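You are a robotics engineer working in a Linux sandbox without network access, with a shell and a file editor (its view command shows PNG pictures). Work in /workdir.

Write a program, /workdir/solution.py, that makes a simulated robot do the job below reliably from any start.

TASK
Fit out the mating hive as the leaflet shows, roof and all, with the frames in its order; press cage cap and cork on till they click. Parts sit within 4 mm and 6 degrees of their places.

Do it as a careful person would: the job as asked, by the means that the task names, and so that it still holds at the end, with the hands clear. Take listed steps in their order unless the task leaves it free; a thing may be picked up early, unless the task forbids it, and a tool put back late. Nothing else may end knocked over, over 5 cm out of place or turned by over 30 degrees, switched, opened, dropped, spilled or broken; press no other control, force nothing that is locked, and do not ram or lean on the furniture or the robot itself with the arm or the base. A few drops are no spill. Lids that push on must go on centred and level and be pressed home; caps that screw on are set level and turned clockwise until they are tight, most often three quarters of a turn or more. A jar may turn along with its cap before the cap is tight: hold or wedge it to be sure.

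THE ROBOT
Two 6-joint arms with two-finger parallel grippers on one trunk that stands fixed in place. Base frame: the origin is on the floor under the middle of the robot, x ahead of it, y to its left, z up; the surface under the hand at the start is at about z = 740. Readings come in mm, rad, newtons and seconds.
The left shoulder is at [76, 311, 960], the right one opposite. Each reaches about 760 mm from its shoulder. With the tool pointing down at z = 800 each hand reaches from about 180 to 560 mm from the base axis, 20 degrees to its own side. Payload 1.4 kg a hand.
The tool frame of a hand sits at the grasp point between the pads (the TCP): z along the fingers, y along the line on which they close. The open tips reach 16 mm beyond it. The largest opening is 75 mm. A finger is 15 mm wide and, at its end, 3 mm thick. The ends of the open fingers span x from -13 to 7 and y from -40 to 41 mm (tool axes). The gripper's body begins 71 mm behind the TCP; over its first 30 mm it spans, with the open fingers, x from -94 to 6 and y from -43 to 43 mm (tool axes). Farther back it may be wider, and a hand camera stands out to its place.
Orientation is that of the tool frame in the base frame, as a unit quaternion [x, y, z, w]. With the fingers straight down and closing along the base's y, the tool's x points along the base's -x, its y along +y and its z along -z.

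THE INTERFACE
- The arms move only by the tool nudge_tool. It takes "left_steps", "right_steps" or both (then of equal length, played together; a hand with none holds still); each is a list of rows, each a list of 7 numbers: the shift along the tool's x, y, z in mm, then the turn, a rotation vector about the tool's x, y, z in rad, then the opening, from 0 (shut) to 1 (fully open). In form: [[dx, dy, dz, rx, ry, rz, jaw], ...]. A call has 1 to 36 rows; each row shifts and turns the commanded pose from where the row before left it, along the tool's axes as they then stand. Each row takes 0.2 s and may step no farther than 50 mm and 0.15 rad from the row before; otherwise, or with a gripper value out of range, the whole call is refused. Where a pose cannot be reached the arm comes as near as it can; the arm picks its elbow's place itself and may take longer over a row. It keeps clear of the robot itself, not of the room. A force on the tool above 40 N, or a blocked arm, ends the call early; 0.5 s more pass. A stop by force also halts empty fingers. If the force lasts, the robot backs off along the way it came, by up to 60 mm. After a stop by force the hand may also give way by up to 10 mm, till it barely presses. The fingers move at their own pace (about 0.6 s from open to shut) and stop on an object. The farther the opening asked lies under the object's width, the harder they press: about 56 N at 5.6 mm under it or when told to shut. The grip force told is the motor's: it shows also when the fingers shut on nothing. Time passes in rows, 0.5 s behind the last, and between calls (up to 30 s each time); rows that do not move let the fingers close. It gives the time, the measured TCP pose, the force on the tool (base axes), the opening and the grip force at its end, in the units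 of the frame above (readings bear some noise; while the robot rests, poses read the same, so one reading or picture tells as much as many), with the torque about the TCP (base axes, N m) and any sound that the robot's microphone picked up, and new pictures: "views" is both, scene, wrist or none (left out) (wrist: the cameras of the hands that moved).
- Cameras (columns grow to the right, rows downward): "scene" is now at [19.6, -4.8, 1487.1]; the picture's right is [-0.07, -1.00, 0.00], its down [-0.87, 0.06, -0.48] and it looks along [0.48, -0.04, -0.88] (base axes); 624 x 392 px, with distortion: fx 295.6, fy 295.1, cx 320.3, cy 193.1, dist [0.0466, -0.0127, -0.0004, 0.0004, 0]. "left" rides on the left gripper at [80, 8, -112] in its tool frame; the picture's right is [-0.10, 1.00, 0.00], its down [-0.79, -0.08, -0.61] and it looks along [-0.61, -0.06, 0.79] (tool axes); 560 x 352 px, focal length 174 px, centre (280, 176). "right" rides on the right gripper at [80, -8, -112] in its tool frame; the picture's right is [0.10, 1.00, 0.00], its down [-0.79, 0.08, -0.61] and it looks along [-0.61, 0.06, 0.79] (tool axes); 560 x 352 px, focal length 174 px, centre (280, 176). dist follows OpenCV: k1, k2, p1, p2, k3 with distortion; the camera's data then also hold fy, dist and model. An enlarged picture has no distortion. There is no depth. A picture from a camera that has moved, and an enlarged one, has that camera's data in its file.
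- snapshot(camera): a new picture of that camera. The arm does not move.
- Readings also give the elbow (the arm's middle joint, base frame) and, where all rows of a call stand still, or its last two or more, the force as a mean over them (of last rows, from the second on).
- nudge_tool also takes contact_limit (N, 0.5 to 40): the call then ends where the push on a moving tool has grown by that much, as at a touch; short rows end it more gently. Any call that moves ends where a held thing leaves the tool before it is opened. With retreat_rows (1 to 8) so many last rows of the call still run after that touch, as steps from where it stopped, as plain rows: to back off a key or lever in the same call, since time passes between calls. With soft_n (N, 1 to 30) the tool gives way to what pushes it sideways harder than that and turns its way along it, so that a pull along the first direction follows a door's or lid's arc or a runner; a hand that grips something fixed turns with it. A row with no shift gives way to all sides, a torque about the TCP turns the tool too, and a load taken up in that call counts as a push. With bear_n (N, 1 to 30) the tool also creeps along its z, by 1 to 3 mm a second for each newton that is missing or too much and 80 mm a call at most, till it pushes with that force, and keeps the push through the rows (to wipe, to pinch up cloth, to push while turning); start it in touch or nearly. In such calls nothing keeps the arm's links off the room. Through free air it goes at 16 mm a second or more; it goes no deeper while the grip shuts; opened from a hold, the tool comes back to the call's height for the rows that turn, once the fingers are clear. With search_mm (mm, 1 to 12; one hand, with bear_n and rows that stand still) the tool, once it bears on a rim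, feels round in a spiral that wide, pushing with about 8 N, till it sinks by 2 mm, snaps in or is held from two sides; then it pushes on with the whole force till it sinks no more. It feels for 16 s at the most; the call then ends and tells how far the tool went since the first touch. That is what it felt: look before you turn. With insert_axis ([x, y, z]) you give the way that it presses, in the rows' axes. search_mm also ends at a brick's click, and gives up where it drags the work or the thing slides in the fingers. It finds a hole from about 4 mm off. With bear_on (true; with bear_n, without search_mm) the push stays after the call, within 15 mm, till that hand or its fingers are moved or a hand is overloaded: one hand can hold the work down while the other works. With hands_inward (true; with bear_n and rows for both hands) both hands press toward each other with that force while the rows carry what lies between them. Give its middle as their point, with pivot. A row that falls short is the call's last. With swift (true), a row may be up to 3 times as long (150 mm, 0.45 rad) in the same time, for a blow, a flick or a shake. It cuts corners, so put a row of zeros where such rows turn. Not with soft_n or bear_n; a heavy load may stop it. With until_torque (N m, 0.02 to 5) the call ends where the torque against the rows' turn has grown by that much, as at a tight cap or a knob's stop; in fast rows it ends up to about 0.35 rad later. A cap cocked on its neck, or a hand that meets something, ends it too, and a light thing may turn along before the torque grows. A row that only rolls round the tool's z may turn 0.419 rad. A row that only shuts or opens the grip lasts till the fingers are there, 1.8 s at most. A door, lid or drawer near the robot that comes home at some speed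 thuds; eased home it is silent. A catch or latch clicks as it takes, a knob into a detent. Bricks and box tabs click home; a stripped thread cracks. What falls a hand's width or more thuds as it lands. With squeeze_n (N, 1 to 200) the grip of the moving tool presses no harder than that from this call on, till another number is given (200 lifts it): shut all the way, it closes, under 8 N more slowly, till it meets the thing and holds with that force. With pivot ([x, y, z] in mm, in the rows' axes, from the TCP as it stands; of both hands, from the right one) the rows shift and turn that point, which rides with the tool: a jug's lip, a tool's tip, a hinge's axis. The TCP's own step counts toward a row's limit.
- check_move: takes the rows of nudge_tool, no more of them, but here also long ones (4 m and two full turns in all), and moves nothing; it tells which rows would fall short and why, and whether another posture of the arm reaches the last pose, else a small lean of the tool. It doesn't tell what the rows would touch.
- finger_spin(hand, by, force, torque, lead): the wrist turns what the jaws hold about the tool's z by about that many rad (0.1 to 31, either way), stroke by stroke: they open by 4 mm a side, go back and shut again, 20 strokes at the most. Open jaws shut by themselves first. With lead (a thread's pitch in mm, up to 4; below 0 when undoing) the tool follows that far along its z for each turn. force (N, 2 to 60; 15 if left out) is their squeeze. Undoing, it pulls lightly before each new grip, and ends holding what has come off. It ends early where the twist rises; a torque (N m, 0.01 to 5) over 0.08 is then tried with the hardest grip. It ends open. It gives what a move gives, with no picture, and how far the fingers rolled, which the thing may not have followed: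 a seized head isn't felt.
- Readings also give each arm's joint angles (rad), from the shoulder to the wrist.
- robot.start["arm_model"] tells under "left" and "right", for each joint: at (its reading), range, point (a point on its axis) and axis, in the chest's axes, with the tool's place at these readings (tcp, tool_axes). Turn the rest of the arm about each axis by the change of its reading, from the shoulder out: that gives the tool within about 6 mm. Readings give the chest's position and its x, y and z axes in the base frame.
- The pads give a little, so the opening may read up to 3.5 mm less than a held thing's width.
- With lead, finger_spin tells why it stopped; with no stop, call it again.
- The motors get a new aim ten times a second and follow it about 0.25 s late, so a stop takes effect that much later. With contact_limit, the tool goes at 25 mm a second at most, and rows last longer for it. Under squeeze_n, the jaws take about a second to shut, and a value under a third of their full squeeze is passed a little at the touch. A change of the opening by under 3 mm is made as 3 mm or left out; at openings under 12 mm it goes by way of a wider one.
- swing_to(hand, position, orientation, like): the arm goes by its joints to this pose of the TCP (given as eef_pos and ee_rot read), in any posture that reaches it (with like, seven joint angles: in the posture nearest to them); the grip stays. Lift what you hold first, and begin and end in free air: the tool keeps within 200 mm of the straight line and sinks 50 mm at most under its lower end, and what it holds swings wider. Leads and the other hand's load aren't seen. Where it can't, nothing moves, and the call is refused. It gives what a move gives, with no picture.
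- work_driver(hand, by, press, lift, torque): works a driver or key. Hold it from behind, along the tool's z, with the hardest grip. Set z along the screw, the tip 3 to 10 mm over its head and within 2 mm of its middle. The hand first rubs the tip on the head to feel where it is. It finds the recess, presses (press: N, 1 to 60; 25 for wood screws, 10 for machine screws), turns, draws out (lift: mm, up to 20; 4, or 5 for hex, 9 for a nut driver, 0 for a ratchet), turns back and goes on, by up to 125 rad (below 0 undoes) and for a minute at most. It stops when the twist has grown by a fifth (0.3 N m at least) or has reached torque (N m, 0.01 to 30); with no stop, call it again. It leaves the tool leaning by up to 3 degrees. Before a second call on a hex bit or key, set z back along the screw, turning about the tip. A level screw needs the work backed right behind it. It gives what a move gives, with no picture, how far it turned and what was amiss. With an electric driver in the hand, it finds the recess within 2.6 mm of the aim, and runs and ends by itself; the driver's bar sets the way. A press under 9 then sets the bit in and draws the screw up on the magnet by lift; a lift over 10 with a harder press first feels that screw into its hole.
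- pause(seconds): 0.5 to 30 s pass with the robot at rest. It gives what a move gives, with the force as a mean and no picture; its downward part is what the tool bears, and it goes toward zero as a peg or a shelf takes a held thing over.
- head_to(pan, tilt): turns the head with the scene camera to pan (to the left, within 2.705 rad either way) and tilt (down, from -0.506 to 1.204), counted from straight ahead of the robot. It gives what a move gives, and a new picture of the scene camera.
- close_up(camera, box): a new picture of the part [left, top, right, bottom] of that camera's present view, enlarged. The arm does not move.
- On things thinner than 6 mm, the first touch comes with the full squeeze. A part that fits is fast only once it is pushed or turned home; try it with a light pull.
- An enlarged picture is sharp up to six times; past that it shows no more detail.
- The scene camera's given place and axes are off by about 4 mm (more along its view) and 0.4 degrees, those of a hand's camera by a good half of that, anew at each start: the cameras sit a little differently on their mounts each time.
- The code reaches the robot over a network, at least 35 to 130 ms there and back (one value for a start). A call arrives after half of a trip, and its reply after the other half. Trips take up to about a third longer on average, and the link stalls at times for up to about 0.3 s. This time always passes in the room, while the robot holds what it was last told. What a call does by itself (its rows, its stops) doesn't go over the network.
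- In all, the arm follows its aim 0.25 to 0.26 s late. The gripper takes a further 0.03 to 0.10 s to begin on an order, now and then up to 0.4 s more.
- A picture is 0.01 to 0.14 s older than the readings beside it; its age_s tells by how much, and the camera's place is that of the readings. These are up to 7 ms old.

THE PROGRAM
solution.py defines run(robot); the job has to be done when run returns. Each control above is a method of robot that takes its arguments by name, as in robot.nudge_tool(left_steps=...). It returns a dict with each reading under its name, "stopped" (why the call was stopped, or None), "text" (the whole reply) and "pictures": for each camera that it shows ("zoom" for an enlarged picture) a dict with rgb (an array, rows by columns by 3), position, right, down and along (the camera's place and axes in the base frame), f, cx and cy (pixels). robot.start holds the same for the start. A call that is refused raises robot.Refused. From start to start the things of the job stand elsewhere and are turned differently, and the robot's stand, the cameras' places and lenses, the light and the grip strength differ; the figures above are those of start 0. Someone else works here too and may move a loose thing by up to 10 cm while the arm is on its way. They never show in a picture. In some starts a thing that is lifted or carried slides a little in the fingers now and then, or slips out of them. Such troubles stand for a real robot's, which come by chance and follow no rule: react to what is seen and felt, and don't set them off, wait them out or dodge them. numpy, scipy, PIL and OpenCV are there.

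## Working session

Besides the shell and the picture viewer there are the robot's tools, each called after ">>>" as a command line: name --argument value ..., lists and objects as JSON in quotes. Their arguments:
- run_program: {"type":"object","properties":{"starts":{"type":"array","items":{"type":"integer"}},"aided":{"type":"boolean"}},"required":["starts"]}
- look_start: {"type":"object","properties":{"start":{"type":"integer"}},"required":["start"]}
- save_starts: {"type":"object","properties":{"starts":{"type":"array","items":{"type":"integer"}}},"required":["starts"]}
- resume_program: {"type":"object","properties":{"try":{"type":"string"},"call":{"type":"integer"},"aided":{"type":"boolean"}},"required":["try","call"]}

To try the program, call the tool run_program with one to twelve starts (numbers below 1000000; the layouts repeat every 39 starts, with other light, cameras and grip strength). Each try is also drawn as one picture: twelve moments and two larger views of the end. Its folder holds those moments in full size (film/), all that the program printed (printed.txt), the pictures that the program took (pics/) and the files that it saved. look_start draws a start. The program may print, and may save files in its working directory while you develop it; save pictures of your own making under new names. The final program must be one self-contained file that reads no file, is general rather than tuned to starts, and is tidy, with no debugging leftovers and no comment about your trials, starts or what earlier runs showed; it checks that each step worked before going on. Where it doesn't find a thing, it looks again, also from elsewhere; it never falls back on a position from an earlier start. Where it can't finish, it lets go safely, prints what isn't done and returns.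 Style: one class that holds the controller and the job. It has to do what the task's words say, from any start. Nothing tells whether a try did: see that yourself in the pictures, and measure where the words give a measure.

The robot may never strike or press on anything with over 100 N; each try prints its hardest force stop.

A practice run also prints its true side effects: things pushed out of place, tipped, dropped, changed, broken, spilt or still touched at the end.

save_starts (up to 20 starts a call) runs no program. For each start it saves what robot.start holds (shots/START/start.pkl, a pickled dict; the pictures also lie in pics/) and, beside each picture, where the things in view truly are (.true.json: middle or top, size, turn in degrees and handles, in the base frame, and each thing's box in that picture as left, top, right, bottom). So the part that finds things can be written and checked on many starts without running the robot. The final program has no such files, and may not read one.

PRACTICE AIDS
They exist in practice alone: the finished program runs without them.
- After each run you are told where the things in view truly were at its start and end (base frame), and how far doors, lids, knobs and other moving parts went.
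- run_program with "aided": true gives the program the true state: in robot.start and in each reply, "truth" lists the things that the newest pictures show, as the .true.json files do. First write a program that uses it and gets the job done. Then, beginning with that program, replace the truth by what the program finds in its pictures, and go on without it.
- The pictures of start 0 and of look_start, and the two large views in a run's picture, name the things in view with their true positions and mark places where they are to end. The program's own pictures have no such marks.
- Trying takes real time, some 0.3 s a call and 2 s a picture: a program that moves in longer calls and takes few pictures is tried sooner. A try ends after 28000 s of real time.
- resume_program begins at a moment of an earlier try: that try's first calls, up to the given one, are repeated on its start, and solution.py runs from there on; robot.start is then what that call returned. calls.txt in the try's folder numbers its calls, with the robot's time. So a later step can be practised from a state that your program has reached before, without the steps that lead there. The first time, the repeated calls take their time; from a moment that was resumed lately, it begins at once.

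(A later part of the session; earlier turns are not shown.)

```bash
cd /workdir; cat src/60_plan.py src/62_slide.py
```

```text
# ---------------------------------------------------------------- clearances

ROBOT = body("robot", pose())


def gaps(balls, bodies, far=40.0):
    """Distance from each ball to the nearest body, up to a limit."""
    flat = np.array(balls.reshape(-1, 4).T, np.float32, order="C")
    points, radii, least = flat[:3], flat[3], np.full(flat.shape[1], far, np.float32)
    for thing in bodies:
        form, corners = thing.shape, np.float32(corners_of(thing))[..., None]
        near = np.flatnonzero(np.maximum(corners.min(0) - points, points - corners.max(0)).max(0) < least + radii)
        if len(near):
            local = np.float32(thing.at[:3, :3].T @ (points[:, near] - thing.at[:3, 3:]))
            offsets = np.abs(local[:, None] - np.float32(form.middles.T[..., None]))
            offsets[0, form.round] = np.hypot(offsets[0, form.round], offsets[1, form.round])
            offsets[1, form.round] = 0
            outside = offsets - np.float32(form.halves.T[..., None])
            distance = np.sqrt((np.maximum(outside, 0) ** 2).sum(0)) + np.minimum(outside.max(0), 0)
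            least[near] = np.minimum(least[near], distance.min(0) - radii[near])
    return least.reshape(balls.shape[:-1])


def over_table(balls):
    return (balls[..., 2] - balls[..., 3] - TABLE).min(-1)


def off_table(points, ground):
    """How far points reach beyond the lines that bound the table's top."""
    return (points[..., :2] @ ground[:, :2].T + ground[:, 2]).max((-1, -2))


def off_robot(balls):
    """How far the balls stay from where the robot's guard against itself begins."""
    return gaps(np.concatenate([balls[..., :3], balls[..., 3:].clip(20)], -1), [ROBOT]).min(-1)


@cache
def filling(kind):
    """Balls that fill a thing's outline."""
    form = SHAPES[kind]
    counts = np.ceil(2 * form.half / np.clip(form.half.max() / 3.5, 12, 30)).astype(int)
    cell = form.half / counts
    middles = np.array(list(product(*[np.linspace(-h, h, n) for h, n in zip(form.half - cell, counts)]))) + form.middle
    balls = np.c_[middles, np.full(len(middles), 0.8 * np.linalg.norm(cell))]
    return balls[gaps(balls, [body(kind, pose())]) < 0]


# ---------------------------------------------------------------- grasps

def all_round(middle, width, cost):
    return [(middle, np.array([np.cos(a), np.sin(a), 0]), width, cost) for a in np.arange(6) * np.pi / 6]


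# Where the fingers may pinch a thing: the middle, the line of closing, the width, and how poor a hold it is.
FRAME_PINCHES = [((0, 0, 87), X, 19, 0), ((0, 22, 87), X, 19, 1.5), ((0, 67, 89), Z, 10, 5), ((0, 54, 50), X, 19, 6)]
PINCHES = {
    "box": ([((x, 0, 120), X, 14.4, 0) for x in (-111.8, 111.8)]
            + [((x, y, 110), Y, 14.5, 1) for x in (-80, -10, 75) for y in (-72.7, 72.7)]),
    "guard": ([((0, -17, 47), X, 8, 0), ((0, -21, 52), X, 8, 0.5)]
              + [((side * x, -2, z), Y, 4, 0.5) for x, z in ((22, 46), (31, 38), (32, 48)) for side in (1, -1)]),
    "landing board": [((0, -30, 19), X, 14, 0), ((0, -30, 19), Y, 14, 0.3)],
    "foundation frame": FRAME_PINCHES, "brood frame": FRAME_PINCHES, "honey frame": FRAME_PINCHES,
    "feeder": [((0, 0, 84), X, 46, 0), ((21.25, 0, 82), X, 3.5, 0.5), ((21.25, -20, 82), X, 3.5, 1.5),
               ((21.25, 20, 82), X, 3.5, 1.5), ((0, 66, 89), Z, 10, 4)],
    "float": all_round((0, 0, 78), 11.4, 0) + all_round((0, 0, 40), 11.4, 1),
    "crown board": [((x, 0, 18), Y, 11, abs(x) / 20) for x in (-25, 0, 25)],
    "cage": ([((0, 0, 62), X, 18, 0), ((0, 13, 62), X, 18, 1), ((0, 0, 62), Y, 40, 0.5), ((0, 10, 40), X, 12, 1),
              ((0, 0, 30), Y, 34, 1)] + all_round((0, 0, 69), 11.4, 1)),
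    "cap": [((0, 0, 8), X, 19, 0), ((0, 0, 6), Z, 12, 1)],
    "cork": [((0, 0, 18), X, 35.6, 0), ((0, 0, 12), Z, 24, 1)],
    "roof": [((0, 0, 57), Y, 17, 0), ((14, 0, 57), Y, 17, 2)]}
PAD = np.array([(x, 0, z, 0) for x in np.arange(-5, 6, 2) for z in np.arange(-5, 16, 2)], float)
SPARE_OPENINGS = np.array([9, 15, 26])
BACKING = pose(np.outer([0, 14, 32, 55], -Z))
HANDS = list(SIDE)
CAMERA_SIGHT = np.array([-0.58, 0, 0.81])
DETOUR = 6  # the cost of setting a thing down on its way


@cache
def grasps_of(kind):
    """Tool poses in a thing's own axes that pinch it well; those that its symmetry makes alike share a row."""
    options = []
    for middle, axis, width, cost in PINCHES[kind]:
        for angle, flip, shallow in product(np.arange(30) * 12 * DEG, (1, -1), (1, 6, 10, 13)):
            along = carry(spin(axis, angle), X if axis[2] else Z)
            options.append((frame_of(middle - shallow * along, flip * axis, along), width, cost))
    tools, widths, costs = (np.array(column) for column in zip(*options))
    itself = [body(kind, pose())]
    own = gaps(carry_balls(tools[:, None] @ BACKING, hand_balls("left", widths[:, None] + 8)), itself, 4.0).min((1, 2))
    pads = PAD + np.multiply.outer(widths[:, None] / 2 - 1.2, [0, 1, 0, 0])
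    area = 4 * (gaps(carry_balls(tools, pads), itself, 1.0) < 0).sum(1)
    keep = (own > 2) & (area >= 36)
    tools = likenesses(kind) @ tools[keep, None]
    return Record(tools=tools.reshape(-1, 4, 4), alike=tools.shape[1], widths=np.repeat(widths[keep], tools.shape[1]),
                  costs=np.repeat(costs[keep] + (4 - own[keep]) / 2 + 130 / area[keep], tools.shape[1]))


def shun(kind, tool):
    """Makes the grasps dearer that resemble one which has failed."""
    grasps = grasps_of(kind)
    offsets = inverse(tool) @ grasps.tools
    near = np.exp(-(turn_of(offsets) ** 2).sum(1) / 0.3 ** 2 - (offsets[:, :3, 3] ** 2).sum(1) / 15 ** 2)
    grasps.costs = grasps.costs + 3 * np.repeat(near.reshape(-1, grasps.alike).max(1), grasps.alike)


def strain(room):
    """The cost of coming close to a joint's limit."""
    return np.where(room > 0.05, 2 * ((0.3 - room).clip(0) / 0.2) ** 2, np.inf)


def crowding(margin):
    """The cost of coming close to another thing."""
    return np.where(margin > 1, ((8 - margin).clip(0) / 4) ** 2, np.inf)


def awkwardness(tools):
    """The cost of fingers that lean, and of a camera that looks at them from low down."""
    return 1 + tools[..., 2, 2] + 7 * (0.6 + tools[..., 2, :3] @ CAMERA_SIGHT).clip(0)


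def rough_costs(grasps, ways):
    """For each way (poses of a thing, from its rest outward), hand and grasp: a cost that heeds only reach and table."""
    costs, heights = np.full((len(ways), 2, len(grasps.tools)), np.inf), {}
    for row, way in zip(costs, ways):
        level = way[0, 2].round(3).tobytes()
        if level not in heights:
            heights[level] = over_table(carry_balls(way[0] @ grasps.tools, hand_balls("left", grasps.widths + 9)))
        above = np.flatnonzero(heights[level] > 0.5)
        for side, hand in enumerate(HANDS):
            some = above[solve(hand, way[0] @ grasps.tools[above])[1] > 0.05]
            tools = np.array([way[0] @ grasps.tools[some] @ BACKING[-1], *(way[[0, -1], None] @ grasps.tools[some])])
            row[side, some] = strain(solve(hand, tools)[1].min(0)) + grasps.costs[some] + awkwardness(tools[1])
    return costs


def exact_costs(tools, widths, way, hand, obstacles):
    """What nearness to other things adds to the cost of some grasps, and the best opening for each."""
    empty, laden = way[0] @ tools[:, None] @ BACKING, way @ tools[:, None]
    q, room = solve(hand, np.concatenate([empty, laden], 1))
    links = arm_balls(hand, q)[..., 4:, :]

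    def hands(poses, spare):
        return carry_balls(poses, hand_balls(hand, widths[:, None] + spare))

    def clearance(balls):
        return gaps(balls, obstacles, 13.0).min((1, 2))

    margins = np.array([np.minimum(clearance(hands(empty, spare)), spare / 2) for spare in SPARE_OPENINGS])
    margin = np.minimum(margins.max(0), np.minimum(clearance(hands(laden, 0)), clearance(links) - 4))
    own = off_robot(np.concatenate([hands(np.concatenate([empty, laden], 1), 9), links], 2)).min(1)
    allowed = (own > 3) & (room.min(1) > 0.05) & (over_table(links).min(1) > 10)
    spare = SPARE_OPENINGS[(margins + 0.02 * SPARE_OPENINGS[:, None]).argmax(0)]
    return np.where(allowed, crowding(margin) + ((40 - own).clip(0) / 10) ** 2, np.inf), widths + spare


def refine(costs, openings, merits, grasps, way, obstacles):
    """Makes the most promising rough costs (by hand and grasp) of a way exact; those then have an opening."""
    for side, hand in enumerate(HANDS):
        if not openings[side].any():
            some = np.flatnonzero(np.isfinite(costs[side]))
            balls = carry_balls(way[0] @ grasps.tools[some], hand_balls(hand, grasps.widths[some] + 9))
            costs[side, some[(gaps(balls, obstacles, 2.0).min(1) < 1) | (off_robot(balls) < 3)]] = np.inf
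    merits = np.where(openings > 0, np.inf, costs + merits)
    sides, best = np.unravel_index(np.argsort(merits, axis=None)[:min(30, np.isfinite(merits).sum())], merits.shape)
    for side in set(sides):
        some = best[sides == side]
        extra, openings[side, some] = exact_costs(grasps.tools[some], grasps.widths[some], way, HANDS[side], obstacles)
        costs[side, some] += extra


def best_hold(grasps, way, obstacles, priors=0.0):
    """The hand and grasp that suit a way best, given what each costs beforehand; None if none will do."""
    costs = rough_costs(grasps, [way])[0] + priors
    openings = np.zeros_like(costs)
    while np.isfinite(costs).any():
        side, index = np.unravel_index(costs.argmin(), costs.shape)
        if openings[side, index]:
            return Record(hand=HANDS[side], tool=grasps.tools[index], width=grasps.widths[index], leave=way, join=way,
                          openings=[openings[side, index]] * 2, cost=costs[side, index])
        refine(costs, openings, 0, grasps, way, obstacles)
    return None


def choose_moves(grasps, start, goals, stops, obstacles, ground):
    """The best chain of moves that takes a thing from a way to one of the goals, if need be by some stops.

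    Each move tells the hand, the grasp, the ways that it leaves and joins, and the opening at both.
    """
    def first_costs(some):
        risks = ((off_table(np.array([way[:1, :3, 3] for way in some]), ground) + 130).clip(0) / 50) ** 2
        return rough_costs(grasps, some).reshape(len(some), -1, grasps.alike) + risks[:, None, None]

    ways, count = [start, *goals], len(grasps.tools)
    ends, costs = np.arange(1, len(ways)), first_costs(ways)
    openings, moves, least = np.zeros_like(costs), None, np.inf

    def best_chain(length):
        layers = [np.array([0])] + [np.arange(ends[-1] + 1, len(ways))] * (length - 1) + [ends]
        least, reached, holding = costs.min(2), [np.zeros(1)], []
        for here, there in zip(layers, layers[1:]):
            holding.append((reached[-1][:, None] + least[here]).min(0))
            reached.append((holding[-1] + least[there]).min(1))
        row, chain = ends[reached[-1].argmin()], []
        for layer, held, before in zip(layers[-2::-1], holding[::-1], reached[-2::-1]):
            hold = (held + least[row]).argmin()
            chain.insert(0, (layer[(before + least[layer, hold]).argmin()], row, hold))
            row = chain[0][0]
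        return reached[-1].min(), chain

    def move(source, target, hold):
        options = [hold * grasps.alike + costs[row, hold].argmin() for row in (source, target)]
        first, second = (grasps.tools[option % count] for option in options)
        return Record(hand=HANDS[options[0] // count], tool=first, width=grasps.widths[options[0] % count],
                      leave=ways[source], join=ways[target] @ second @ inverse(first),
                      openings=[openings[row].ravel()[option] for row, option in zip((source, target), options)],
                      cost=costs[[source, target], hold].min(1).sum())

    for length in (1, 2, 3) if goals else ():
        if moves and least < costs[0].min() + costs[ends].min() + (DETOUR + 2.5) * (length - 1):
            break
        if length == 2:
            more = stops() if np.isfinite(costs[0]).any() and np.isfinite(costs[1:]).any() else []
            if not more:
                break
            ways, costs = ways + more, np.r_[costs, first_costs(more)]
            openings = np.r_[openings, np.zeros_like(costs[-len(more):])]
        for _ in range(120):
            total, chain = best_chain(length)
            if total + DETOUR * (length - 1) >= least:
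                break
            unsure = [(row, other) for *rows, hold in chain for row, other in (rows, rows[::-1])
                      if not openings[row, hold, costs[row, hold].argmin()]]
            if not unsure:
                moves, least = [move(*link) for link in chain], total + DETOUR * (length - 1)
            for row, other in unsure:
                merits = np.repeat(costs[other].min(1), grasps.alike).reshape(2, count)
                refine(costs[row].reshape(2, count), openings[row].reshape(2, count), merits, grasps, ways[row], obstacles)
    return moves


def lifting_way(kind, at, obstacles):
    """Poses straight up from a thing's rest till it is clear of what stands around it."""
    heights = np.arange(30, 160, 14)
    clear = gaps(carry_balls(pose(np.outer(heights, Z)) @ at, filling(kind)), obstacles).min(1) > 5
    return pose(np.outer(np.linspace(0, heights[clear.argmax()], 4), Z)) @ at


def free_stops(kind, rest, obstacles, kept_clear, ground):
    """Ways to set a thing down in one of its rests where the table is free."""
    spots = np.array(list(product(np.arange(230, 700, 20), np.arange(-660, 661, 20), [0])))
    turned = spin(Z, np.arange(0, full_turn(kind, rest), 30 * DEG)) @ rest
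    balls = carry_balls(pose(spots)[:, None] @ turned, filling(kind))
    room = np.minimum(gaps(balls, obstacles, 60.0).min(-1), gaps(balls, kept_clear, 60.0).min(-1) + 12)
    reach = np.min([np.abs(np.linalg.norm((spots - shoulder(hand))[:, :2], axis=1) - 400) for hand in HANDS], axis=0)
    merit = np.where((off_table(balls, ground) < -20) & (room > 15), room - (reach[:, None] - 80).clip(0) / 4, -np.inf)
    stops = []
    while np.isfinite(merit).any() and len(stops) < 200:
        best = merit.max(1).argmax()
        stops += [pose(np.outer([0, 12, 30], Z) + spots[best]) @ at for at in turned[np.isfinite(merit[best])]]
        merit[np.linalg.norm(spots - spots[best], axis=1) < 70] = -np.inf
    return stops


# ---------------------------------------------------------------- paths through free air

def span(hand, first, second):
    """A measure (mm) of the way between two postures."""
    levers = np.array([480, 480, 400, 330, 300, 260])
    return np.linalg.norm((first - second) * levers, axis=-1)


def find_path(hand, start, end, clearance, dice):
    """Postures from start to end whose straight joins keep clear; clearance gives the margin of postures."""
    def clear(firsts, seconds):
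        counts = (span(hand, firsts, seconds) / 18).astype(int) + 2
        join = np.repeat(np.arange(len(counts)), counts)
        shares = np.concatenate([np.linspace(0, 1, count) for count in counts])[:, None]
< truncated lines 280-322 >
...t fingers
    ((3, 0, 13, 3), (-1, 0, -21, 9)), ((-3, 0, 13, 3), (-20, 0, -21, 12)), ((-9, 0, 7, 4), (-39, 0, -21, 9)))])
STRIDE, STRIDES_A_STAGE, STAGES = 2.5, 8, 6
FINGER_ERRORS = pose([(0, 0, 0), (2, 2, -3), (-2, -2, 1)])
SHOVABLE = ("guard", "landing board", "roof", "crown board")


def wrench_at(points, forces):
    return np.concatenate(np.broadcast_arrays(forces, np.cross(points, forces)), -1)


def drag_loads(kind, poses, points):
    """The wrench (base axes) that a hand must give at each of some points to slide a thing through poses."""
    feet = carry(poses, SHAPES[kind].hull)
    rubs = RUBS[kind] * unit(np.gradient(feet, axis=0)) * [1, 1, 0]
    twisting = np.cross(feet - points[:, None], rubs).mean(1) * Z
    return wrench_at(points, rubs.mean(1)) + np.c_[0 * twisting, twisting]


def choose_stroke(kind, route, obstacles):
    """The hold that takes a thing farthest along a route; None if there is none."""
    grasps = grasps_of(kind)
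    for count in np.unique(np.ceil(len(route) * np.array([0.1, 0.2, 0.3, 0.4, 0.5, 0.65, 0.8, 1])).astype(int).clip(2))[::-1]:
        way = route[:count]
        hold = best_hold(grasps, way, obstacles, rough_costs(grasps, [way[::-1]])[0])
        if hold:
            return hold
    return None


def touch(form, at, tools):
    """Where the shut fingers come nearest to a thing: the gap, the point, and the direction in which they would press."""
    each, balls = np.arange(len(tools)), carry(tools, PUSHER[:, :3])
    local = np.float32((balls - at[..., None, :3, 3]) @ at[..., :3, :3])[:, :, None]
    toward = (local.clip(*np.float32([form.middles - form.halves, form.middles + form.halves])) - local).reshape(len(tools), -1, 3)
    apart = np.sqrt(np.einsum("nkj,nkj->nk", toward, toward)) - np.repeat(PUSHER[:, 3], len(form.pieces))
    nearest = np.nan_to_num(apart).argmin(1)
    toward = (at[..., :3, :3] @ toward[each, nearest, :, None])[..., 0]
    return apart[each, nearest], balls[each, nearest // len(form.pieces)] + toward, unit(toward)


def shoved(thing, tools, directions):
    """The poses of a thing at each stage of level strokes against its side; NaN once the fingers ride over or under it."""
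    form, at, poses = thing.shape, np.tile(thing.at, (len(tools), 1, 1)), []
    gyration = 0.55 * np.linalg.norm(form.half[:2] if thing.at[2, 2] > 0.9 else form.half)
    for stride in range(1, STAGES * STRIDES_A_STAGE + 1):
        gap, point, normal = touch(form, at, pose(stride * STRIDE * directions) @ tools)
        middle = carry(at, form.middle)
        lever = np.cross(Z, point - middle) / gyration
        sticking = directions - lever * ((lever * directions).sum(1) / (1 + (lever ** 2).sum(1)))[:, None]
        facing, wanted = (np.arctan2(v[:, 1], v[:, 0]) for v in (normal, sticking))
        angle = facing + wrap(wanted - facing).clip(-0.4, 0.4)
        force = np.c_[np.cos(angle), np.sin(angle), 0 * angle]
        twist = 0.7 * (lever * force).sum(1)
        amount = (-gap).clip(0) / ((force + lever * twist[:, None]) * normal).sum(1).clip(0.2)
        amount[(gap < 0) & ((normal[:, 2] < -0.55) | (normal[:, 2] > 0.25))] = np.nan
        at = pose(middle + amount[:, None] * force, np.outer(np.nan_to_num(amount * twist / gyration), Z)) @ pose(-middle) @ at
        poses.append(at)
    return np.array(poses[STRIDES_A_STAGE - 1::STRIDES_A_STAGE])


def lowered(thing, tools):
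    """Tool poses moved down till the shut fingers meet a thing."""
    for _ in range(8):
        tools = pose(np.outer(touch(thing.shape, thing.at, tools)[0].clip(max=20), -Z)) @ tools
    return tools


def drawn(thing, tools, directions):
    """The poses of a thing at each stage of strokes that bear on it; NaN where the fingers would slip or tip it."""
    gap, point, normal = touch(thing.shape, thing.at, lowered(thing, pose(5 * Z) @ tools))
    corners = corners_of(thing)
    feet = corners[corners[:, 2] < TABLE + 4, None, :2] + list(product((-6, 6), repeat=2))
    footing = ConvexHull(feet.reshape(-1, 2)).equations
    force = 0.6 * directions - Z
    holds = (gap < 1) & ((unit(force) * normal).sum(1) > 0.85) & (normal[:, 2] < -0.6)
    for foot in (point, point + (point[:, 2:] - TABLE) * force):
        holds &= (foot[:, :2] @ footing[:, :2].T + footing[:, 2]).max(1) < 0
    lengths = STRIDE * STRIDES_A_STAGE * np.arange(1, STAGES + 1)
    return pose(np.multiply.outer(lengths, np.where(holds[:, None], directions, np.nan))) @ thing.at


def strokes_on(thing, hand, bearing, obstacles, dice):
    """Random level strokes of the shut fingers on a thing or against it, with the poses that it may take on each."""
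    corners, count = corners_of(thing), 30000
    tips = dice.uniform(corners.min(0) + [-20, -20, 4], corners.max(0) + [20, 20, 8], (count, 3))
    azimuths = np.arctan2(*(tips - shoulder(hand)).T[1::-1]) + dice.uniform(-0.7, 0.7, count)
    tools = (pose(tips) @ spin(Z, azimuths) @ spin(Y, np.pi - dice.uniform(0, 70 * DEG, count))
             @ spin(Z, dice.uniform(-1.8, 1.8, count)) @ pose(-14.5 * Z))
    tools = tools[(solve(hand, tools)[1] > 0.05) & (np.abs(gaps(carry_balls(tools, PUSHER), [thing]).min(1) - 9) < 3)][:3000]
    if bearing and len(tools):
        tools = lowered(thing, tools)
    balls = carry_balls(pose(6 * Z * bearing) @ tools[:, None] @ BACKING, hand_balls(hand, 0))
    clear = np.minimum(gaps(balls, [*obstacles, thing], 6.0).min((1, 2)) - 1, over_table(balls[:, 0]) - 6 * bearing)
    tools = np.repeat(tools[clear > 2][:300], 4, axis=0)
    if not len(tools):
        return []
    directions = carry(spin(Z, dice.uniform(0, 2 * np.pi, len(tools))), X)
    outcomes = np.array([(drawn if bearing else shoved)(thing, tools @ error, directions) for error in FINGER_ERRORS])
    return [Record(hand=hand, bearing=bearing, tool=tools[k], shift=STRIDE * STRIDES_A_STAGE * (stage + 1) * directions[k],
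                   poses=outcomes[:, :stage + 1, k])
            for stage, k in zip(*np.nonzero(np.abs(outcomes - thing.at).max((-1, -2)).min(0) > 0.05))]


def choose_shove(thing, useful, obstacles, dice):
    """A stroke of the shut fingers that brings a thing nearer to where it can be taken; None if no stroke helps.

    useful tells for each hand which grasps count.
    """
    grasps, some = grasps_of(thing.kind), [np.flatnonzero(row)[::row.sum() // 110 + 1] for row in useful]

    def graspable(poses, heeded=()):
        best = -np.inf
        for hand, numbers in zip(HANDS, some):
            tools = poses[..., None, :, :] @ grasps.tools[numbers]
            margin = 100 * solve(hand, tools)[1].clip(max=0.25)
            if heeded:
                balls = carry_balls(tools, hand_balls(hand, grasps.widths[numbers] + 9))
                margin = np.minimum(margin, np.minimum(gaps(balls, heeded).min(-1), off_robot(balls) - 10) / 2 + 15)
            best = np.maximum(best, margin.max(-1, initial=-np.inf))
        return best

    def price(stroke):
        return np.linalg.norm(stroke.shift) / 20 + 3 * (not stroke.bearing)

    kinds = [True] + [False] * (thing.kind in SHOVABLE) if corners_of(thing)[:, 2].min() < TABLE + 3 else []
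    strokes = [stroke for hand, bearing in product(HANDS, kinds) for stroke in strokes_on(thing, hand, bearing, obstacles, dice)]
    if not strokes:
        return None
    hopes = graspable(np.array([stroke.poses[:, -1] for stroke in strokes])).mean(1) - list(map(price, strokes))
    room = gaps(carry_balls(thing.at, filling(thing.kind)), obstacles).min().clip(max=5) - 1
    best, least, trials = None, graspable(thing.at, obstacles) + 0.5, 0
    for number in np.argsort(-hopes):
        stroke = strokes[number]
        if hopes[number] < least or trials > 500:
            break
        stroke.way = pose(np.outer(np.linspace(0, 1, 6), stroke.shift)) @ stroke.tool
        q, reach = solve(stroke.hand, stroke.way)
        if reach.min() < 0.04 or gaps(carry_balls(stroke.poses, filling(thing.kind)), obstacles).min() < room:
            continue
        balls = np.concatenate([*carry_balls(np.r_[stroke.way, stroke.way[-1] @ BACKING], hand_balls(stroke.hand, 0)),
                                *arm_balls(stroke.hand, q)[:, 4:]])
        if min(gaps(balls, obstacles, 8.0).min(), off_robot(balls) - 10) > 6:
            merit, trials = graspable(stroke.poses[:, -1], obstacles).mean() - price(stroke), trials + 1
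            best, least = (stroke, merit) if merit > least else (best, least)
    return best


def lanes_of(thing, found):
    """Bodies that stand for the room which some moves of a thing, or a stroke on it, take up."""
    if isinstance(found, list):
        return [body("hand", way[k] @ move.tool) for move in found for way in (move.leave, move.join) for k in (0, -1)]
    return [body(thing.kind, at) for at in found.poses[0]] + [body("hand", at) for at in found.way[::-2]]


# ---------------------------------------------------------------- where the box should stand

CLEARING = {"roof": 40, "crown board": 25, "guard": 12, "landing board": 8, "cage": 7, "feeder": 6, "float": 5, "cap": 4, "cork": 4}


def turned_about(thing):
    """Ways of a thing as it lies, were it turned all round at a handy place."""
    level = pose(middle_of(thing) * [-1, -1, 0]) @ thing.at
    return pose((400, 300, 0), np.outer(np.arange(12) * 30 * DEG, Z))[:, None] @ np.array([level, level])


def needs_of(things):
    """For each part still to be fitted: its way in the box's axes, the grasps that suit it, and what it costs to get them."""
    needs, fitted = [], {"box": body("box", pose())}
    for part in STEPS:
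        thing, way, grasps = things.get(part.name), fitted[part.base].at @ part.way, grasps_of(part.kind)
        if thing and not thing.base:
            farther = np.linalg.norm([middle_of(thing) - shoulder(hand) for hand in HANDS], axis=1)
            handover = np.where(farther > farther.min(), np.inf if np.linalg.norm(thing.shape.half) > 120 else 14, 0)
            pickable = np.isfinite(rough_costs(grasps, turned_about(body(part.kind, rests_of(part.kind)[0])))).any((0, 1))
            costs = np.minimum(rough_costs(grasps, [pose(upward(0, 30)) @ thing.at])[0],
                               np.where(pickable, handover[:, None] + 8 + grasps.costs, np.inf))
            costs = np.repeat(costs.reshape(2, -1, grasps.alike).min(2), grasps.alike, axis=1)
            some = np.flatnonzero(np.isfinite(costs).any(0))
            margins = gaps(carry_balls(way[0] @ grasps.tools[some], hand_balls("left", grasps.widths[some] + 9)),
                           fitted.values()).min(1)
            costs[:, some] += crowding(margins)
            some = np.random.default_rng(0).permutation(some[margins > 1])[:200]
            needs.append(Record(way=way, priors=costs[:, some], fitted=list(fitted.values()), grasps=Record(
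                tools=grasps.tools[some], widths=grasps.widths[some], costs=grasps.costs[some])))
        fitted[part.name] = body(part.kind, fitted[part.base].at @ part.seat)
    return needs


def floor_gaps(kind, poses, thing):
    """How far a thing stands from the floor that another one would cover in some poses."""
    middle, half = SHAPES[kind].middle[:2], SHAPES[kind].half[:2]
    balls = carry_balls(thing.at, filling(thing.kind))
    balls = balls[balls[:, 2] < TABLE + 150]
    outside = np.abs(carry(inverse(poses), balls[:, :3])[..., :2] - middle) - half
    return (np.linalg.norm(outside.clip(0), axis=-1) + outside.max(-1).clip(max=0) - balls[:, 3]).min(-1, initial=np.inf)


def smoothed(route):
    """A route with its corners rounded off."""
    fine = np.concatenate([route[:1]] + [between(a, b, np.array([0.5, 1])) for a, b in zip(route, route[1:])])
    return np.array([fine[0], *[between(a, b, 0.5) for a, b in zip(fine, fine[2:])], fine[-1]])


def choose_stand(things, ground, kept_clear=()):
    """A route for the box to where its parts can be fitted best, and the things in its way."""
    box = things["box"]
    others = [thing for thing in things.values() if thing is not box and not thing.base]
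    sweepers = [box] + [thing for thing in things.values() if thing.kind == "landing board" and thing.base]
    offsets = np.stack(np.meshgrid(np.arange(-9, 5), np.arange(-6, 7), np.arange(30), indexing="ij"), -1)
    numbers = np.arange(offsets[..., 0].size).reshape(offsets.shape[:3])
    offsets, start = offsets.reshape(-1, 3), numbers[9, 6, 0]
    poses = pose(box.at[:3, 3] + offsets * [20, 20, 0], np.outer(heading(box.at) + 12 * DEG * offsets[:, 2], Z))
    apart = np.min([[floor_gaps(own.kind, poses @ inverse(box.at) @ own.at, thing) for thing in others] for own in sweepers], axis=0)
    blocked = apart < np.minimum(apart[:, [start]] - 1, 7)
    prices = np.array([CLEARING.get(thing.kind, 1000) for thing in others])
    feet = carry(poses, box.shape.hull)
    too_near = (off_table(feet, ground) > -10) | (feet[..., 0].min(1) < 225)
    links = []
    for shift in product((-1, 0, 1), repeat=3):
        ends = np.roll(numbers, shift, (0, 1, 2)).ravel()
        lengths = 0.01 + 0.3 * np.linalg.norm(shift) + prices @ (blocked[:, ends] & ~blocked) + 1000 * too_near[ends]
        links.append(np.c_[lengths, numbers.ravel(), ends][np.abs(offsets[ends] - offsets)[:, :2].max(1) < 2])
    lengths, *pairs = np.concatenate(links).T
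    totals, before = dijkstra(csr_matrix((lengths, np.array(pairs, int))), indices=start, return_predecessors=True)
    totals += 4 * (totals > 0) + 500 * np.any([floor_gaps("box", poses, lane) < 5 for lane in kept_clear], axis=0)
    if not all(things[part.name].base for part in STEPS[:2]):
        totals += prices.clip(max=60) @ np.array([floor_gaps("apron", poses, thing) < 0 for thing in others])
    nodes, needs = np.flatnonzero((totals < totals.min() + 100) & (offsets.sum(1) % 2 == 0)), needs_of(things)
    hopeless = 15 if kept_clear else 150

    def rough(need, nodes):
        return (rough_costs(need.grasps, poses[nodes, None] @ need.way) + need.priors).min((1, 2), initial=np.inf).clip(max=hopeless)

    for need in needs:
        totals[nodes] += rough(need, nodes)
        nodes = nodes[totals[nodes] < totals[nodes].min() + 40]
    lasting, best, least = [thing for thing in others if CLEARING.get(thing.kind, 1000) > 20], start, np.inf
    for node in sorted(nodes, key=totals.__getitem__)[:80]:
        for need in needs:
            if totals[node] < least and need.way[0, 2, 3] < 60 and need.way[0, 1, 3] < -60:
                hive = [body(thing.kind, poses[node] @ thing.at) for thing in need.fitted]
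                hold = best_hold(need.grasps, poses[node] @ need.way, lasting + hive, need.priors)
                totals[node] += min(hold.cost if hold else np.inf, hopeless) - rough(need, [node])[0]
        if totals[node] < least:
            best, least = node, totals[node]
    route = [best]
    while route[0] != start:
        route.insert(0, before[route[0]])
    return Record(route=poses[route], blockers=[thing for thing, hit in zip(others, blocked[:, route].any(1)) if hit])
```

```bash
cd /workdir; sed -n 268,320p src/60_plan.py; sed -n 1,12p src/62_slide.py; cat src/68_control.py src/70_robot.py
```

```text
def span(hand, first, second):
    """A measure (mm) of the way between two postures."""
    levers = np.array([480, 480, 400, 330, 300, 260])
    return np.linalg.norm((first - second) * levers, axis=-1)


def find_path(hand, start, end, clearance, dice):
    """Postures from start to end whose straight joins keep clear; clearance gives the margin of postures."""
    def clear(firsts, seconds):
        counts = (span(hand, firsts, seconds) / 18).astype(int) + 2
        join = np.repeat(np.arange(len(counts)), counts)
        shares = np.concatenate([np.linspace(0, 1, count) for count in counts])[:, None]
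        postures = firsts[join] + shares * (seconds - firsts)[join]
        needed = np.minimum(*(margin + wanted / 140 * span(hand, postures, q) - 1.5 for margin, q in zip(at_ends, (start, end))))
        return np.bincount(join, clearance(postures) < needed.clip(max=wanted)) == 0

    def grow(tree):
        """Adds branches, mostly upward ones, to a list of paths."""
        stems = [tree[k] for k in dice.integers(len(tree), size=100)]
        tips = np.array([stem[-1] for stem in stems])
        tools, wander = forward(hand, tips), dice.uniform(0, 1, (100, 1)) ** 2
        turned = pose(turn=0.45 * wander * dice.normal(size=(100, 3))) @ tools
        turned[:, :3, 3] = tools[:, :3, 3] + 80 * wander * dice.normal(size=(100, 3)) + np.outer(dice.uniform(0, 180, 100), Z)
        postures, room = solve(hand, turned)
        postures[room < 0.06] = tips[room < 0.06] + 0.15 * dice.normal(size=((room < 0.06).sum(), 6))
        good = (solve(hand, forward(hand, postures))[1] > 0.06) & clear(tips, postures)
        tree += [np.r_[stems[k], postures[[k]]] for k in np.flatnonzero(good)]

    def length(path):
        return span(hand, path[:-1], path[1:]).sum() + 40 * len(path)

    def shortened(path):
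        skip = np.flatnonzero(clear(np.tile(path[0], (len(path) - 1, 1)), path[1:])).max(initial=0) + 1
        return np.r_[path[:1], shortened(path[skip:])] if skip < len(path) - 1 else path[[0, -1]]

    at_ends, outs, ins = clearance(np.array([start, end])), [start[None]], [end[None]]
    for wanted in (28, 28, 28, 28, 14, 14, 14, 7, 7, 7, 7):
        firsts, seconds = (np.array([path[-1] for path in tree]) for tree in (outs, ins))
        joins = span(hand, firsts[:, None], seconds)
        totals = np.add.outer(*([length(path) for path in tree] for tree in (outs, ins))) + joins
        some = np.r_[np.argsort(totals, axis=None)[:30], np.argsort(joins, axis=None)[:20], dice.permutation(joins.size)[:25]]
        for batch in np.array_split(sorted(set(some), key=totals.item), len(some) // 15 + 1):
            first, second = np.unravel_index(batch, totals.shape)
            for k in np.flatnonzero(clear(firsts[first], seconds[second]))[:1]:
                return shortened(np.r_[outs[first[k]], ins[second[k]][::-1]])
        grow(outs)
        grow(ins)
    return None


# ---------------------------------------------------------------- sliding things over the table

RUBS = {"box": 6.0, "roof": 2.5}  # the force (N) that it takes
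BEARING = 6.0  # the force (N) with which the fingers bear on a thing to draw it along
PUSHER = np.concatenate([np.linspace(tip, root, 12) for tip, root in (  # balls that stand for the shut fingers
    ((3, 0, 13, 3), (-1, 0, -21, 9)), ((-3, 0, 13, 3), (-20, 0, -21, 12)), ((-9, 0, 7, 4), (-39, 0, -21, 9)))])
STRIDE, STRIDES_A_STAGE, STAGES = 2.5, 8, 6
FINGER_ERRORS = pose([(0, 0, 0), (2, 2, -3), (-2, -2, 1)])
SHOVABLE = ("guard", "landing board", "roof", "crown board")


def wrench_at(points, forces):
# ---------------------------------------------------------------- steering a soft arm
# An arm's error has 18 parts: each joint's fixed offset and passing drift, then its camera's shift and turn.

SLACK = np.array([0.25, 1.1, 0.9, 1.1, 0.8, 0.85]) * DEG  # how far friction holds each joint behind its aim
JUMP = np.array([0.1, 0.17, 0.2, 0.27, 0.13, 0.12]) * DEG  # how unevenly each joint slips
STIFFNESS = np.array([80e3, 80e3, 80e3, 10e3, 10e3, 10e3])  # N mm a rad
DRIFT = 0.4 * DEG
ERROR_SPREADS = np.r_[np.array([1.0, 1.8, 2.0, 2.2, 2.0, 2.2]) * DEG, np.full(6, DRIFT), 2, 2, 2, np.full(3, 0.3 * DEG)]
JOINT_CHOICES = np.array(list(product((0, 1), repeat=6)), float)


def joints_of(reply, hand):
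    q, side = reply[hand + "_joint angles"], SIDE[hand]
    return np.array([-side * q[0], q[1], q[3], q[4], side * (q[5] - np.pi / 2), -side * q[6]])


def new_arm(hand, start):
    q = joints_of(start, hand)
    usual = solve(hand, pose((400, 150 * SIDE[hand], 820), (0, np.pi, 0)))[0]
    tip = np.c_[point_rates(hand, usual, forward(hand, usual)[:3, 3])[:3], np.zeros((3, 12))]
    return Record(hand=hand, q=q, aim=q, slack=SLACK.copy(), sag=np.zeros(6), jaw=FULL_OPENING, opening=FULL_OPENING,
                  mount=inverse(forward(hand, q)) @ camera_pose(start["pictures"][hand]), error=np.zeros(18),
                  doubt=np.linalg.inv(np.diag(ERROR_SPREADS ** -2.0) + tip.T @ tip / 7 ** 2), table=TABLE_TONE,
                  lens=view_of(start["pictures"][hand], pose()), parked=False, calibrated=False,
                  held=None, width=0.0, grip=None, first_grip=None, origin=None, way_out=[])


def offsets_of(arm):
    return arm.error[:6] + arm.error[6:12]


def tool_of(arm):
    return forward(arm.hand, arm.q + offsets_of(arm))


def eye_of(arm):
    return tool_of(arm) @ arm.mount @ pose(arm.error[12:15], arm.error[15:])


def note_posture(arm, q):
    """Takes new joint readings; the drift of a joint that has moved is no longer known."""
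    kept = np.r_[np.ones(6), np.exp(-np.abs(q - arm.q) / 0.15), np.ones(6)]
    arm.q, arm.error = q, arm.error * kept
    arm.doubt = arm.doubt * np.outer(kept, kept) + np.diag((1 - kept ** 2) * DRIFT ** 2 + (0.015 * ERROR_SPREADS) ** 2)


def eye_play(arm):
    """The twists by which a hand's camera may be off, and the arm's error that goes with each."""
    joints = joint_twists(arm.hand, arm.q + offsets_of(arm))
    rates = np.c_[joints, joints, freedoms(eye_of(arm), np.ones(6))]
    twists = np.linalg.cholesky(rates @ arm.doubt @ rates.T)
    return twists, np.linalg.solve(twists, rates @ arm.doubt).T


def point_rates(hand, q, point):
    """How each joint shifts a point that rides on the tool, and how it turns the tool."""
    twists = joint_twists(hand, q)
    return np.r_[twists[:3] + np.cross(twists[3:].T, point).T, twists[3:]]


def within_limits(aims):
    return np.clip(aims, np.maximum(JOINT_LOW + 0.012, [-9, -9, ELBOW_CRANK + 0.1, -9, -9, -9]), JOINT_HIGH - 0.012)


def rows_through(poses, jaw):
    """Rows for nudge_tool that lead through poses."""
    rows = []
    for start, end in zip(poses, poses[1:]):
        count = int(max(np.linalg.norm(end[:3, 3] - start[:3, 3]) / 48, np.linalg.norm(turn_of(inverse(start) @ end)) / 0.145))
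        marks = between(start, end, np.linspace(0, 1, count + 2))
        steps = inverse(marks[:-1]) @ marks[1:]
        rows += np.c_[steps[:, :3, 3], turn_of(steps), np.full(count + 1, jaw / FULL_OPENING)].tolist()
    return rows


def paced(hand, path, speed):
    """A posture for each row along a path, at a speed in mm a row, easing in and out."""
    lengths = np.r_[0, np.cumsum(span(hand, path[:-1], path[1:]) + 1e-6)]
    tools = forward(hand, path)
    travel = max(np.linalg.norm(np.diff(tools[:, :3, 3], axis=0), axis=1).sum(), 0.6 * lengths[-1])
    count = int(travel / speed) + 2
    strides = np.minimum(np.arange(count) + 0.8, np.arange(count)[::-1] + 0.5).clip(max=2.5)
    marks = np.cumsum(strides) / strides.sum() * lengths[-1]
    return np.array([np.interp(marks, lengths, angles) for angles in path.T]).T


def aims_for(arm, path):
    """Aims that run ahead of a path by as much as friction holds the joints back; and how each joint ends."""
    reached, senses = arm.q, [np.zeros(6)]
    for q in path:
        moved = np.abs(q - reached) > 0.0014
        senses.append(np.where(moved, np.sign(q - reached), senses[-1]))
        reached = np.where(moved, q, reached)
    senses = np.array(senses[1:] + senses[-1:])
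    leads = np.where(senses == 0, 0.6 * (arm.aim - arm.q - arm.sag), senses * arm.slack)
    leads[0] *= 0.75
    return np.r_[[arm.q], path] + arm.sag + leads, senses[-1]


def give(hand, q, wrench):
    """How far the aim must lie beyond a posture for the tool to exert a wrench."""
    return wrench @ joint_twists(hand, q) / STIFFNESS


def no_loads(tools):
    return np.zeros((len(tools), 6))


def clicked(heard):
    return "snap" in heard or "click" in heard


def correction(arm, goal, point, weights):
    """The weighted miss of a point on the tool, and an aim that mends it with the joints that suit best."""
    at = tool_of(arm)
    miss = weights @ np.r_[carry(goal, point) - carry(at, point), turn_of(goal @ inverse(at))]
    rates = weights @ point_rates(arm.hand, arm.q + offsets_of(arm), carry(at, point))
    chosen = rates * JOINT_CHOICES[:, None]
    turns = np.linalg.solve(np.swapaxes(chosen, 1, 2) @ chosen + 60 * np.eye(6), (miss @ chosen)[..., None])[..., 0]
    left = ((miss - turns @ rates.T) ** 2).sum(1) + 0.5 * JOINT_CHOICES @ ((rates * JUMP) ** 2).sum(0)
    turn, lead = turns[1 + left[1:].argmin()], arm.aim - arm.q - arm.sag
    sense = np.sign(turn)
    lead = np.where(sense == 0, 0.6 * lead, np.where(lead * sense > 0.6 * arm.slack, lead, 0.7 * sense * arm.slack))
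    return np.linalg.norm(miss), arm.q + turn + arm.sag + lead


def miss_weights(axis, along, radius):
    """Weights for a miss: less along an axis than across it, and a turn counts by how far it moves a radius."""
    weights = np.diag([1.0, 1, 1, radius, radius, radius])
    weights[:3, :3] -= (1 - along) * np.outer(axis, axis)
    return weights


# ---------------------------------------------------------------- the controller and the job

PARKING = {hand: pose((130, 560 * side, 1000), (0, np.pi, 0)) for hand, side in SIDE.items()}
OVERVIEW = np.array([(300, 640, TABLE), (300, -660, TABLE), (190, 0, TABLE), (800, 0, TABLE + 90)])
TABLE_SPOTS = np.array(list(product(np.arange(230, 830, 25), np.arange(-575.0, 576, 25))))
LARGE = ("box", "roof", "crown board", "leaflet", "foundation frame", "honey frame", "brood frame", "second brood frame",
         "rack", "feeder", "parts block")
SMALL = ("cap", "cork", "landing board", "float", "cage", "guard")
PARTS = ("box", *(part.name for part in STEPS))
KINDS = {name: name for name in LARGE + SMALL} | {part.name: part.kind for part in STEPS}


class HiveFitter:
    """Keeps track of the arms and of the things on the table, and fits out the hive.

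    A move that goes wrong raises RuntimeError; the job then frees its hands, looks again and plans anew.
    """

    def __init__(self, robot):
        self.robot = robot
        self.arms = {hand: new_arm(hand, robot.start) for hand in HANDS}
        self.head = None
        self.things = {}
        self.lost = {}
        self.ground = None
        self.at_hand = None
        self.fetched = []
        self.clicked = set()
        self.heard = ""
        self.dice = np.random.default_rng(0)
        grasps_of.cache_clear()

    def obstacles(self, *but):
        """The known things but for some, and what has been fitted on those."""
        names = {rider.name for thing in but if thing for rider in self.riders(thing)}
        return [thing for thing in self.things.values() if thing.name not in names]

    def riders(self, base):
        """A thing and all that has been fitted on it."""
        return [base] + [rider for thing in self.things.values() if thing.base == base.name for rider in self.riders(thing)]

    def shift(self, thing, at):
        change = at @ inverse(thing.at)
        for rider in self.riders(thing):
            rider.at = change @ rider.at

    def follow(self, arm, grip):
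        if arm.held:
            self.shift(arm.held, tool_of(arm) @ grip)

    def forget(self, thing):
        """Drops what was known of a thing; the arms keep off the place where it was last till it is found."""
        for rider in self.riders(thing):
            self.lost[rider.name] = body("heap", pose((*middle_of(rider)[:2], TABLE)))
            self.clicked.discard(rider.name)
            del self.things[rider.name]

    # ------------------------------------------------------------ moving

    def order(self, control, **arguments):
        """Calls one of the robot's controls and takes in the readings."""
        try:
            reply = getattr(self.robot, control)(**arguments)
        except self.robot.Refused as refusal:
            raise RuntimeError(f"{control} was refused: {refusal}") from refusal
        for hand, arm in self.arms.items():
            if hand + "_opening" in reply:
                note_posture(arm, joints_of(reply, hand))
                arm.opening = reply[hand + "_opening"]
                self.follow(arm, arm.grip)
        self.heard += "".join(line for line in reply.get("text", "").splitlines() if line.startswith("heard"))
        return reply

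    def swing(self, arm, aim):
        at = forward(arm.hand, aim)
        self.order("swing_to", hand=arm.hand, position=at[:3, 3].tolist(),
                   orientation=Rotation.from_matrix(at[:3, :3]).as_quat().tolist())
        arm.aim = aim

    def relax(self, arm):
        """Sets an arm's aim to where it is, so that it presses on nothing."""
        self.swing(arm, within_limits(arm.q + arm.sag))

    def nudge(self, arm, aims, **options):
        aims = within_limits(aims)
        rows = rows_through(forward(arm.hand, np.r_[[arm.aim], aims]), arm.jaw)
        arm.aim, arm.parked = aims[-1], False
        for first in range(0, len(rows), 36):
            reply = self.order("nudge_tool", **{arm.hand + "_steps": rows[first:first + 36]}, **options)
            if reply["stopped"] or "out of reach" in reply["text"]:
                self.relax(arm)
                raise RuntimeError(f"the {arm.hand} arm was {reply['stopped'] or 'short of its aim'}")

    def drive(self, arm, path, speed, loads=None):
        """Leads an arm along postures. loads gives the wrenches for tool poses in touch; in free air it learns its lag."""
        start = arm.q
        path = paced(arm.hand, np.r_[[start], path - offsets_of(arm)], speed)
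        aims, senses = aims_for(arm, path)
        if loads:
            path = np.r_[[start], path] + offsets_of(arm)
            aims += [give(arm.hand, q, wrench) for q, wrench in zip(path, loads(forward(arm.hand, path)))]
        self.nudge(arm, aims)
        if not loads:
            lag = (arm.aim - arm.q - arm.sag - senses * arm.slack) * (senses * (arm.q - start) > 0.03)
            arm.slack = (arm.slack + 0.1 * senses * lag).clip(0.5 * SLACK, 2 * SLACK)
            arm.sag = arm.sag + (0.5 if arm.held else 0.1) * lag

    def glide(self, arm, poses, speed=12, loads=None):
        """Leads the tool in straight lines through poses."""
        corners = [tool_of(arm), *poses]
        line = np.concatenate([between(a, b, np.linspace(0, 1, 7)[1:]) for a, b in zip(corners, corners[1:])])
        path, room = solve(arm.hand, line)
        if room.min() < -0.04:
            raise RuntimeError(f"the {arm.hand} arm doesn't reach")
        self.drive(arm, path, speed, loads)

    def settle(self, arm, goal, point, weights, within, tries=5):
        """Corrects the arm till a point on the tool is where the goal would put it."""
        for _ in range(tries):
            miss, aim = correction(arm, goal, point, weights)
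            if miss < within:
                return
            self.nudge(arm, [(arm.aim + aim) / 2, aim])

    def travel(self, arm, goal, opening=None):
        """Takes the tool through free air to a pose, the other arm out of its way."""
        if goal is not PARKING[arm.hand]:
            self.park(self.arms[OTHER[arm.hand]])
        arm.jaw = arm.jaw if opening is None else min(opening, FULL_OPENING)
        own, obstacles = hand_balls(arm.hand, max(arm.opening, arm.jaw)), [*self.obstacles(arm.held), *self.lost.values()]
        if arm.held:
            own = np.r_[own, carry_balls(arm.grip, filling(arm.held.kind))]

        def clearance(postures):
            balls = np.concatenate([carry_balls(forward(arm.hand, postures), own),
                                    arm_balls(arm.hand, postures)[..., 3:, :]], -2)
            sides = (780 - np.abs(balls[..., 1]) - balls[..., 3]).min(-1)
            as_read = off_robot(carry_balls(forward(arm.hand, postures - offsets_of(arm)), own[:len(HAND)]))
            if arm.held:
                sides = np.minimum(sides, -40 - off_table(carry(forward(arm.hand, postures), carry(arm.grip, [arm.held.shape.middle])), self.ground))
            return np.min([gaps(balls, obstacles).min(-1), over_table(balls), off_robot(balls), as_read, sides], axis=0)

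        end, room = solve(arm.hand, goal)
        path = find_path(arm.hand, arm.q + offsets_of(arm), end, clearance, self.dice) if room > -0.02 else None
        if path is None:
            raise RuntimeError(f"the {arm.hand} arm finds no way")
        self.drive(arm, np.concatenate([np.linspace(a, b, 6)[1:] for a, b in zip(path, path[1:])]), 26 if arm.held else 34)

    def park(self, arm):
        if not arm.parked:
            self.travel(arm, PARKING[arm.hand])
            arm.parked = True

    def set_jaws(self, arm, opening):
        arm.jaw = min(opening, FULL_OPENING)
        self.nudge(arm, [arm.aim] * 2)
```

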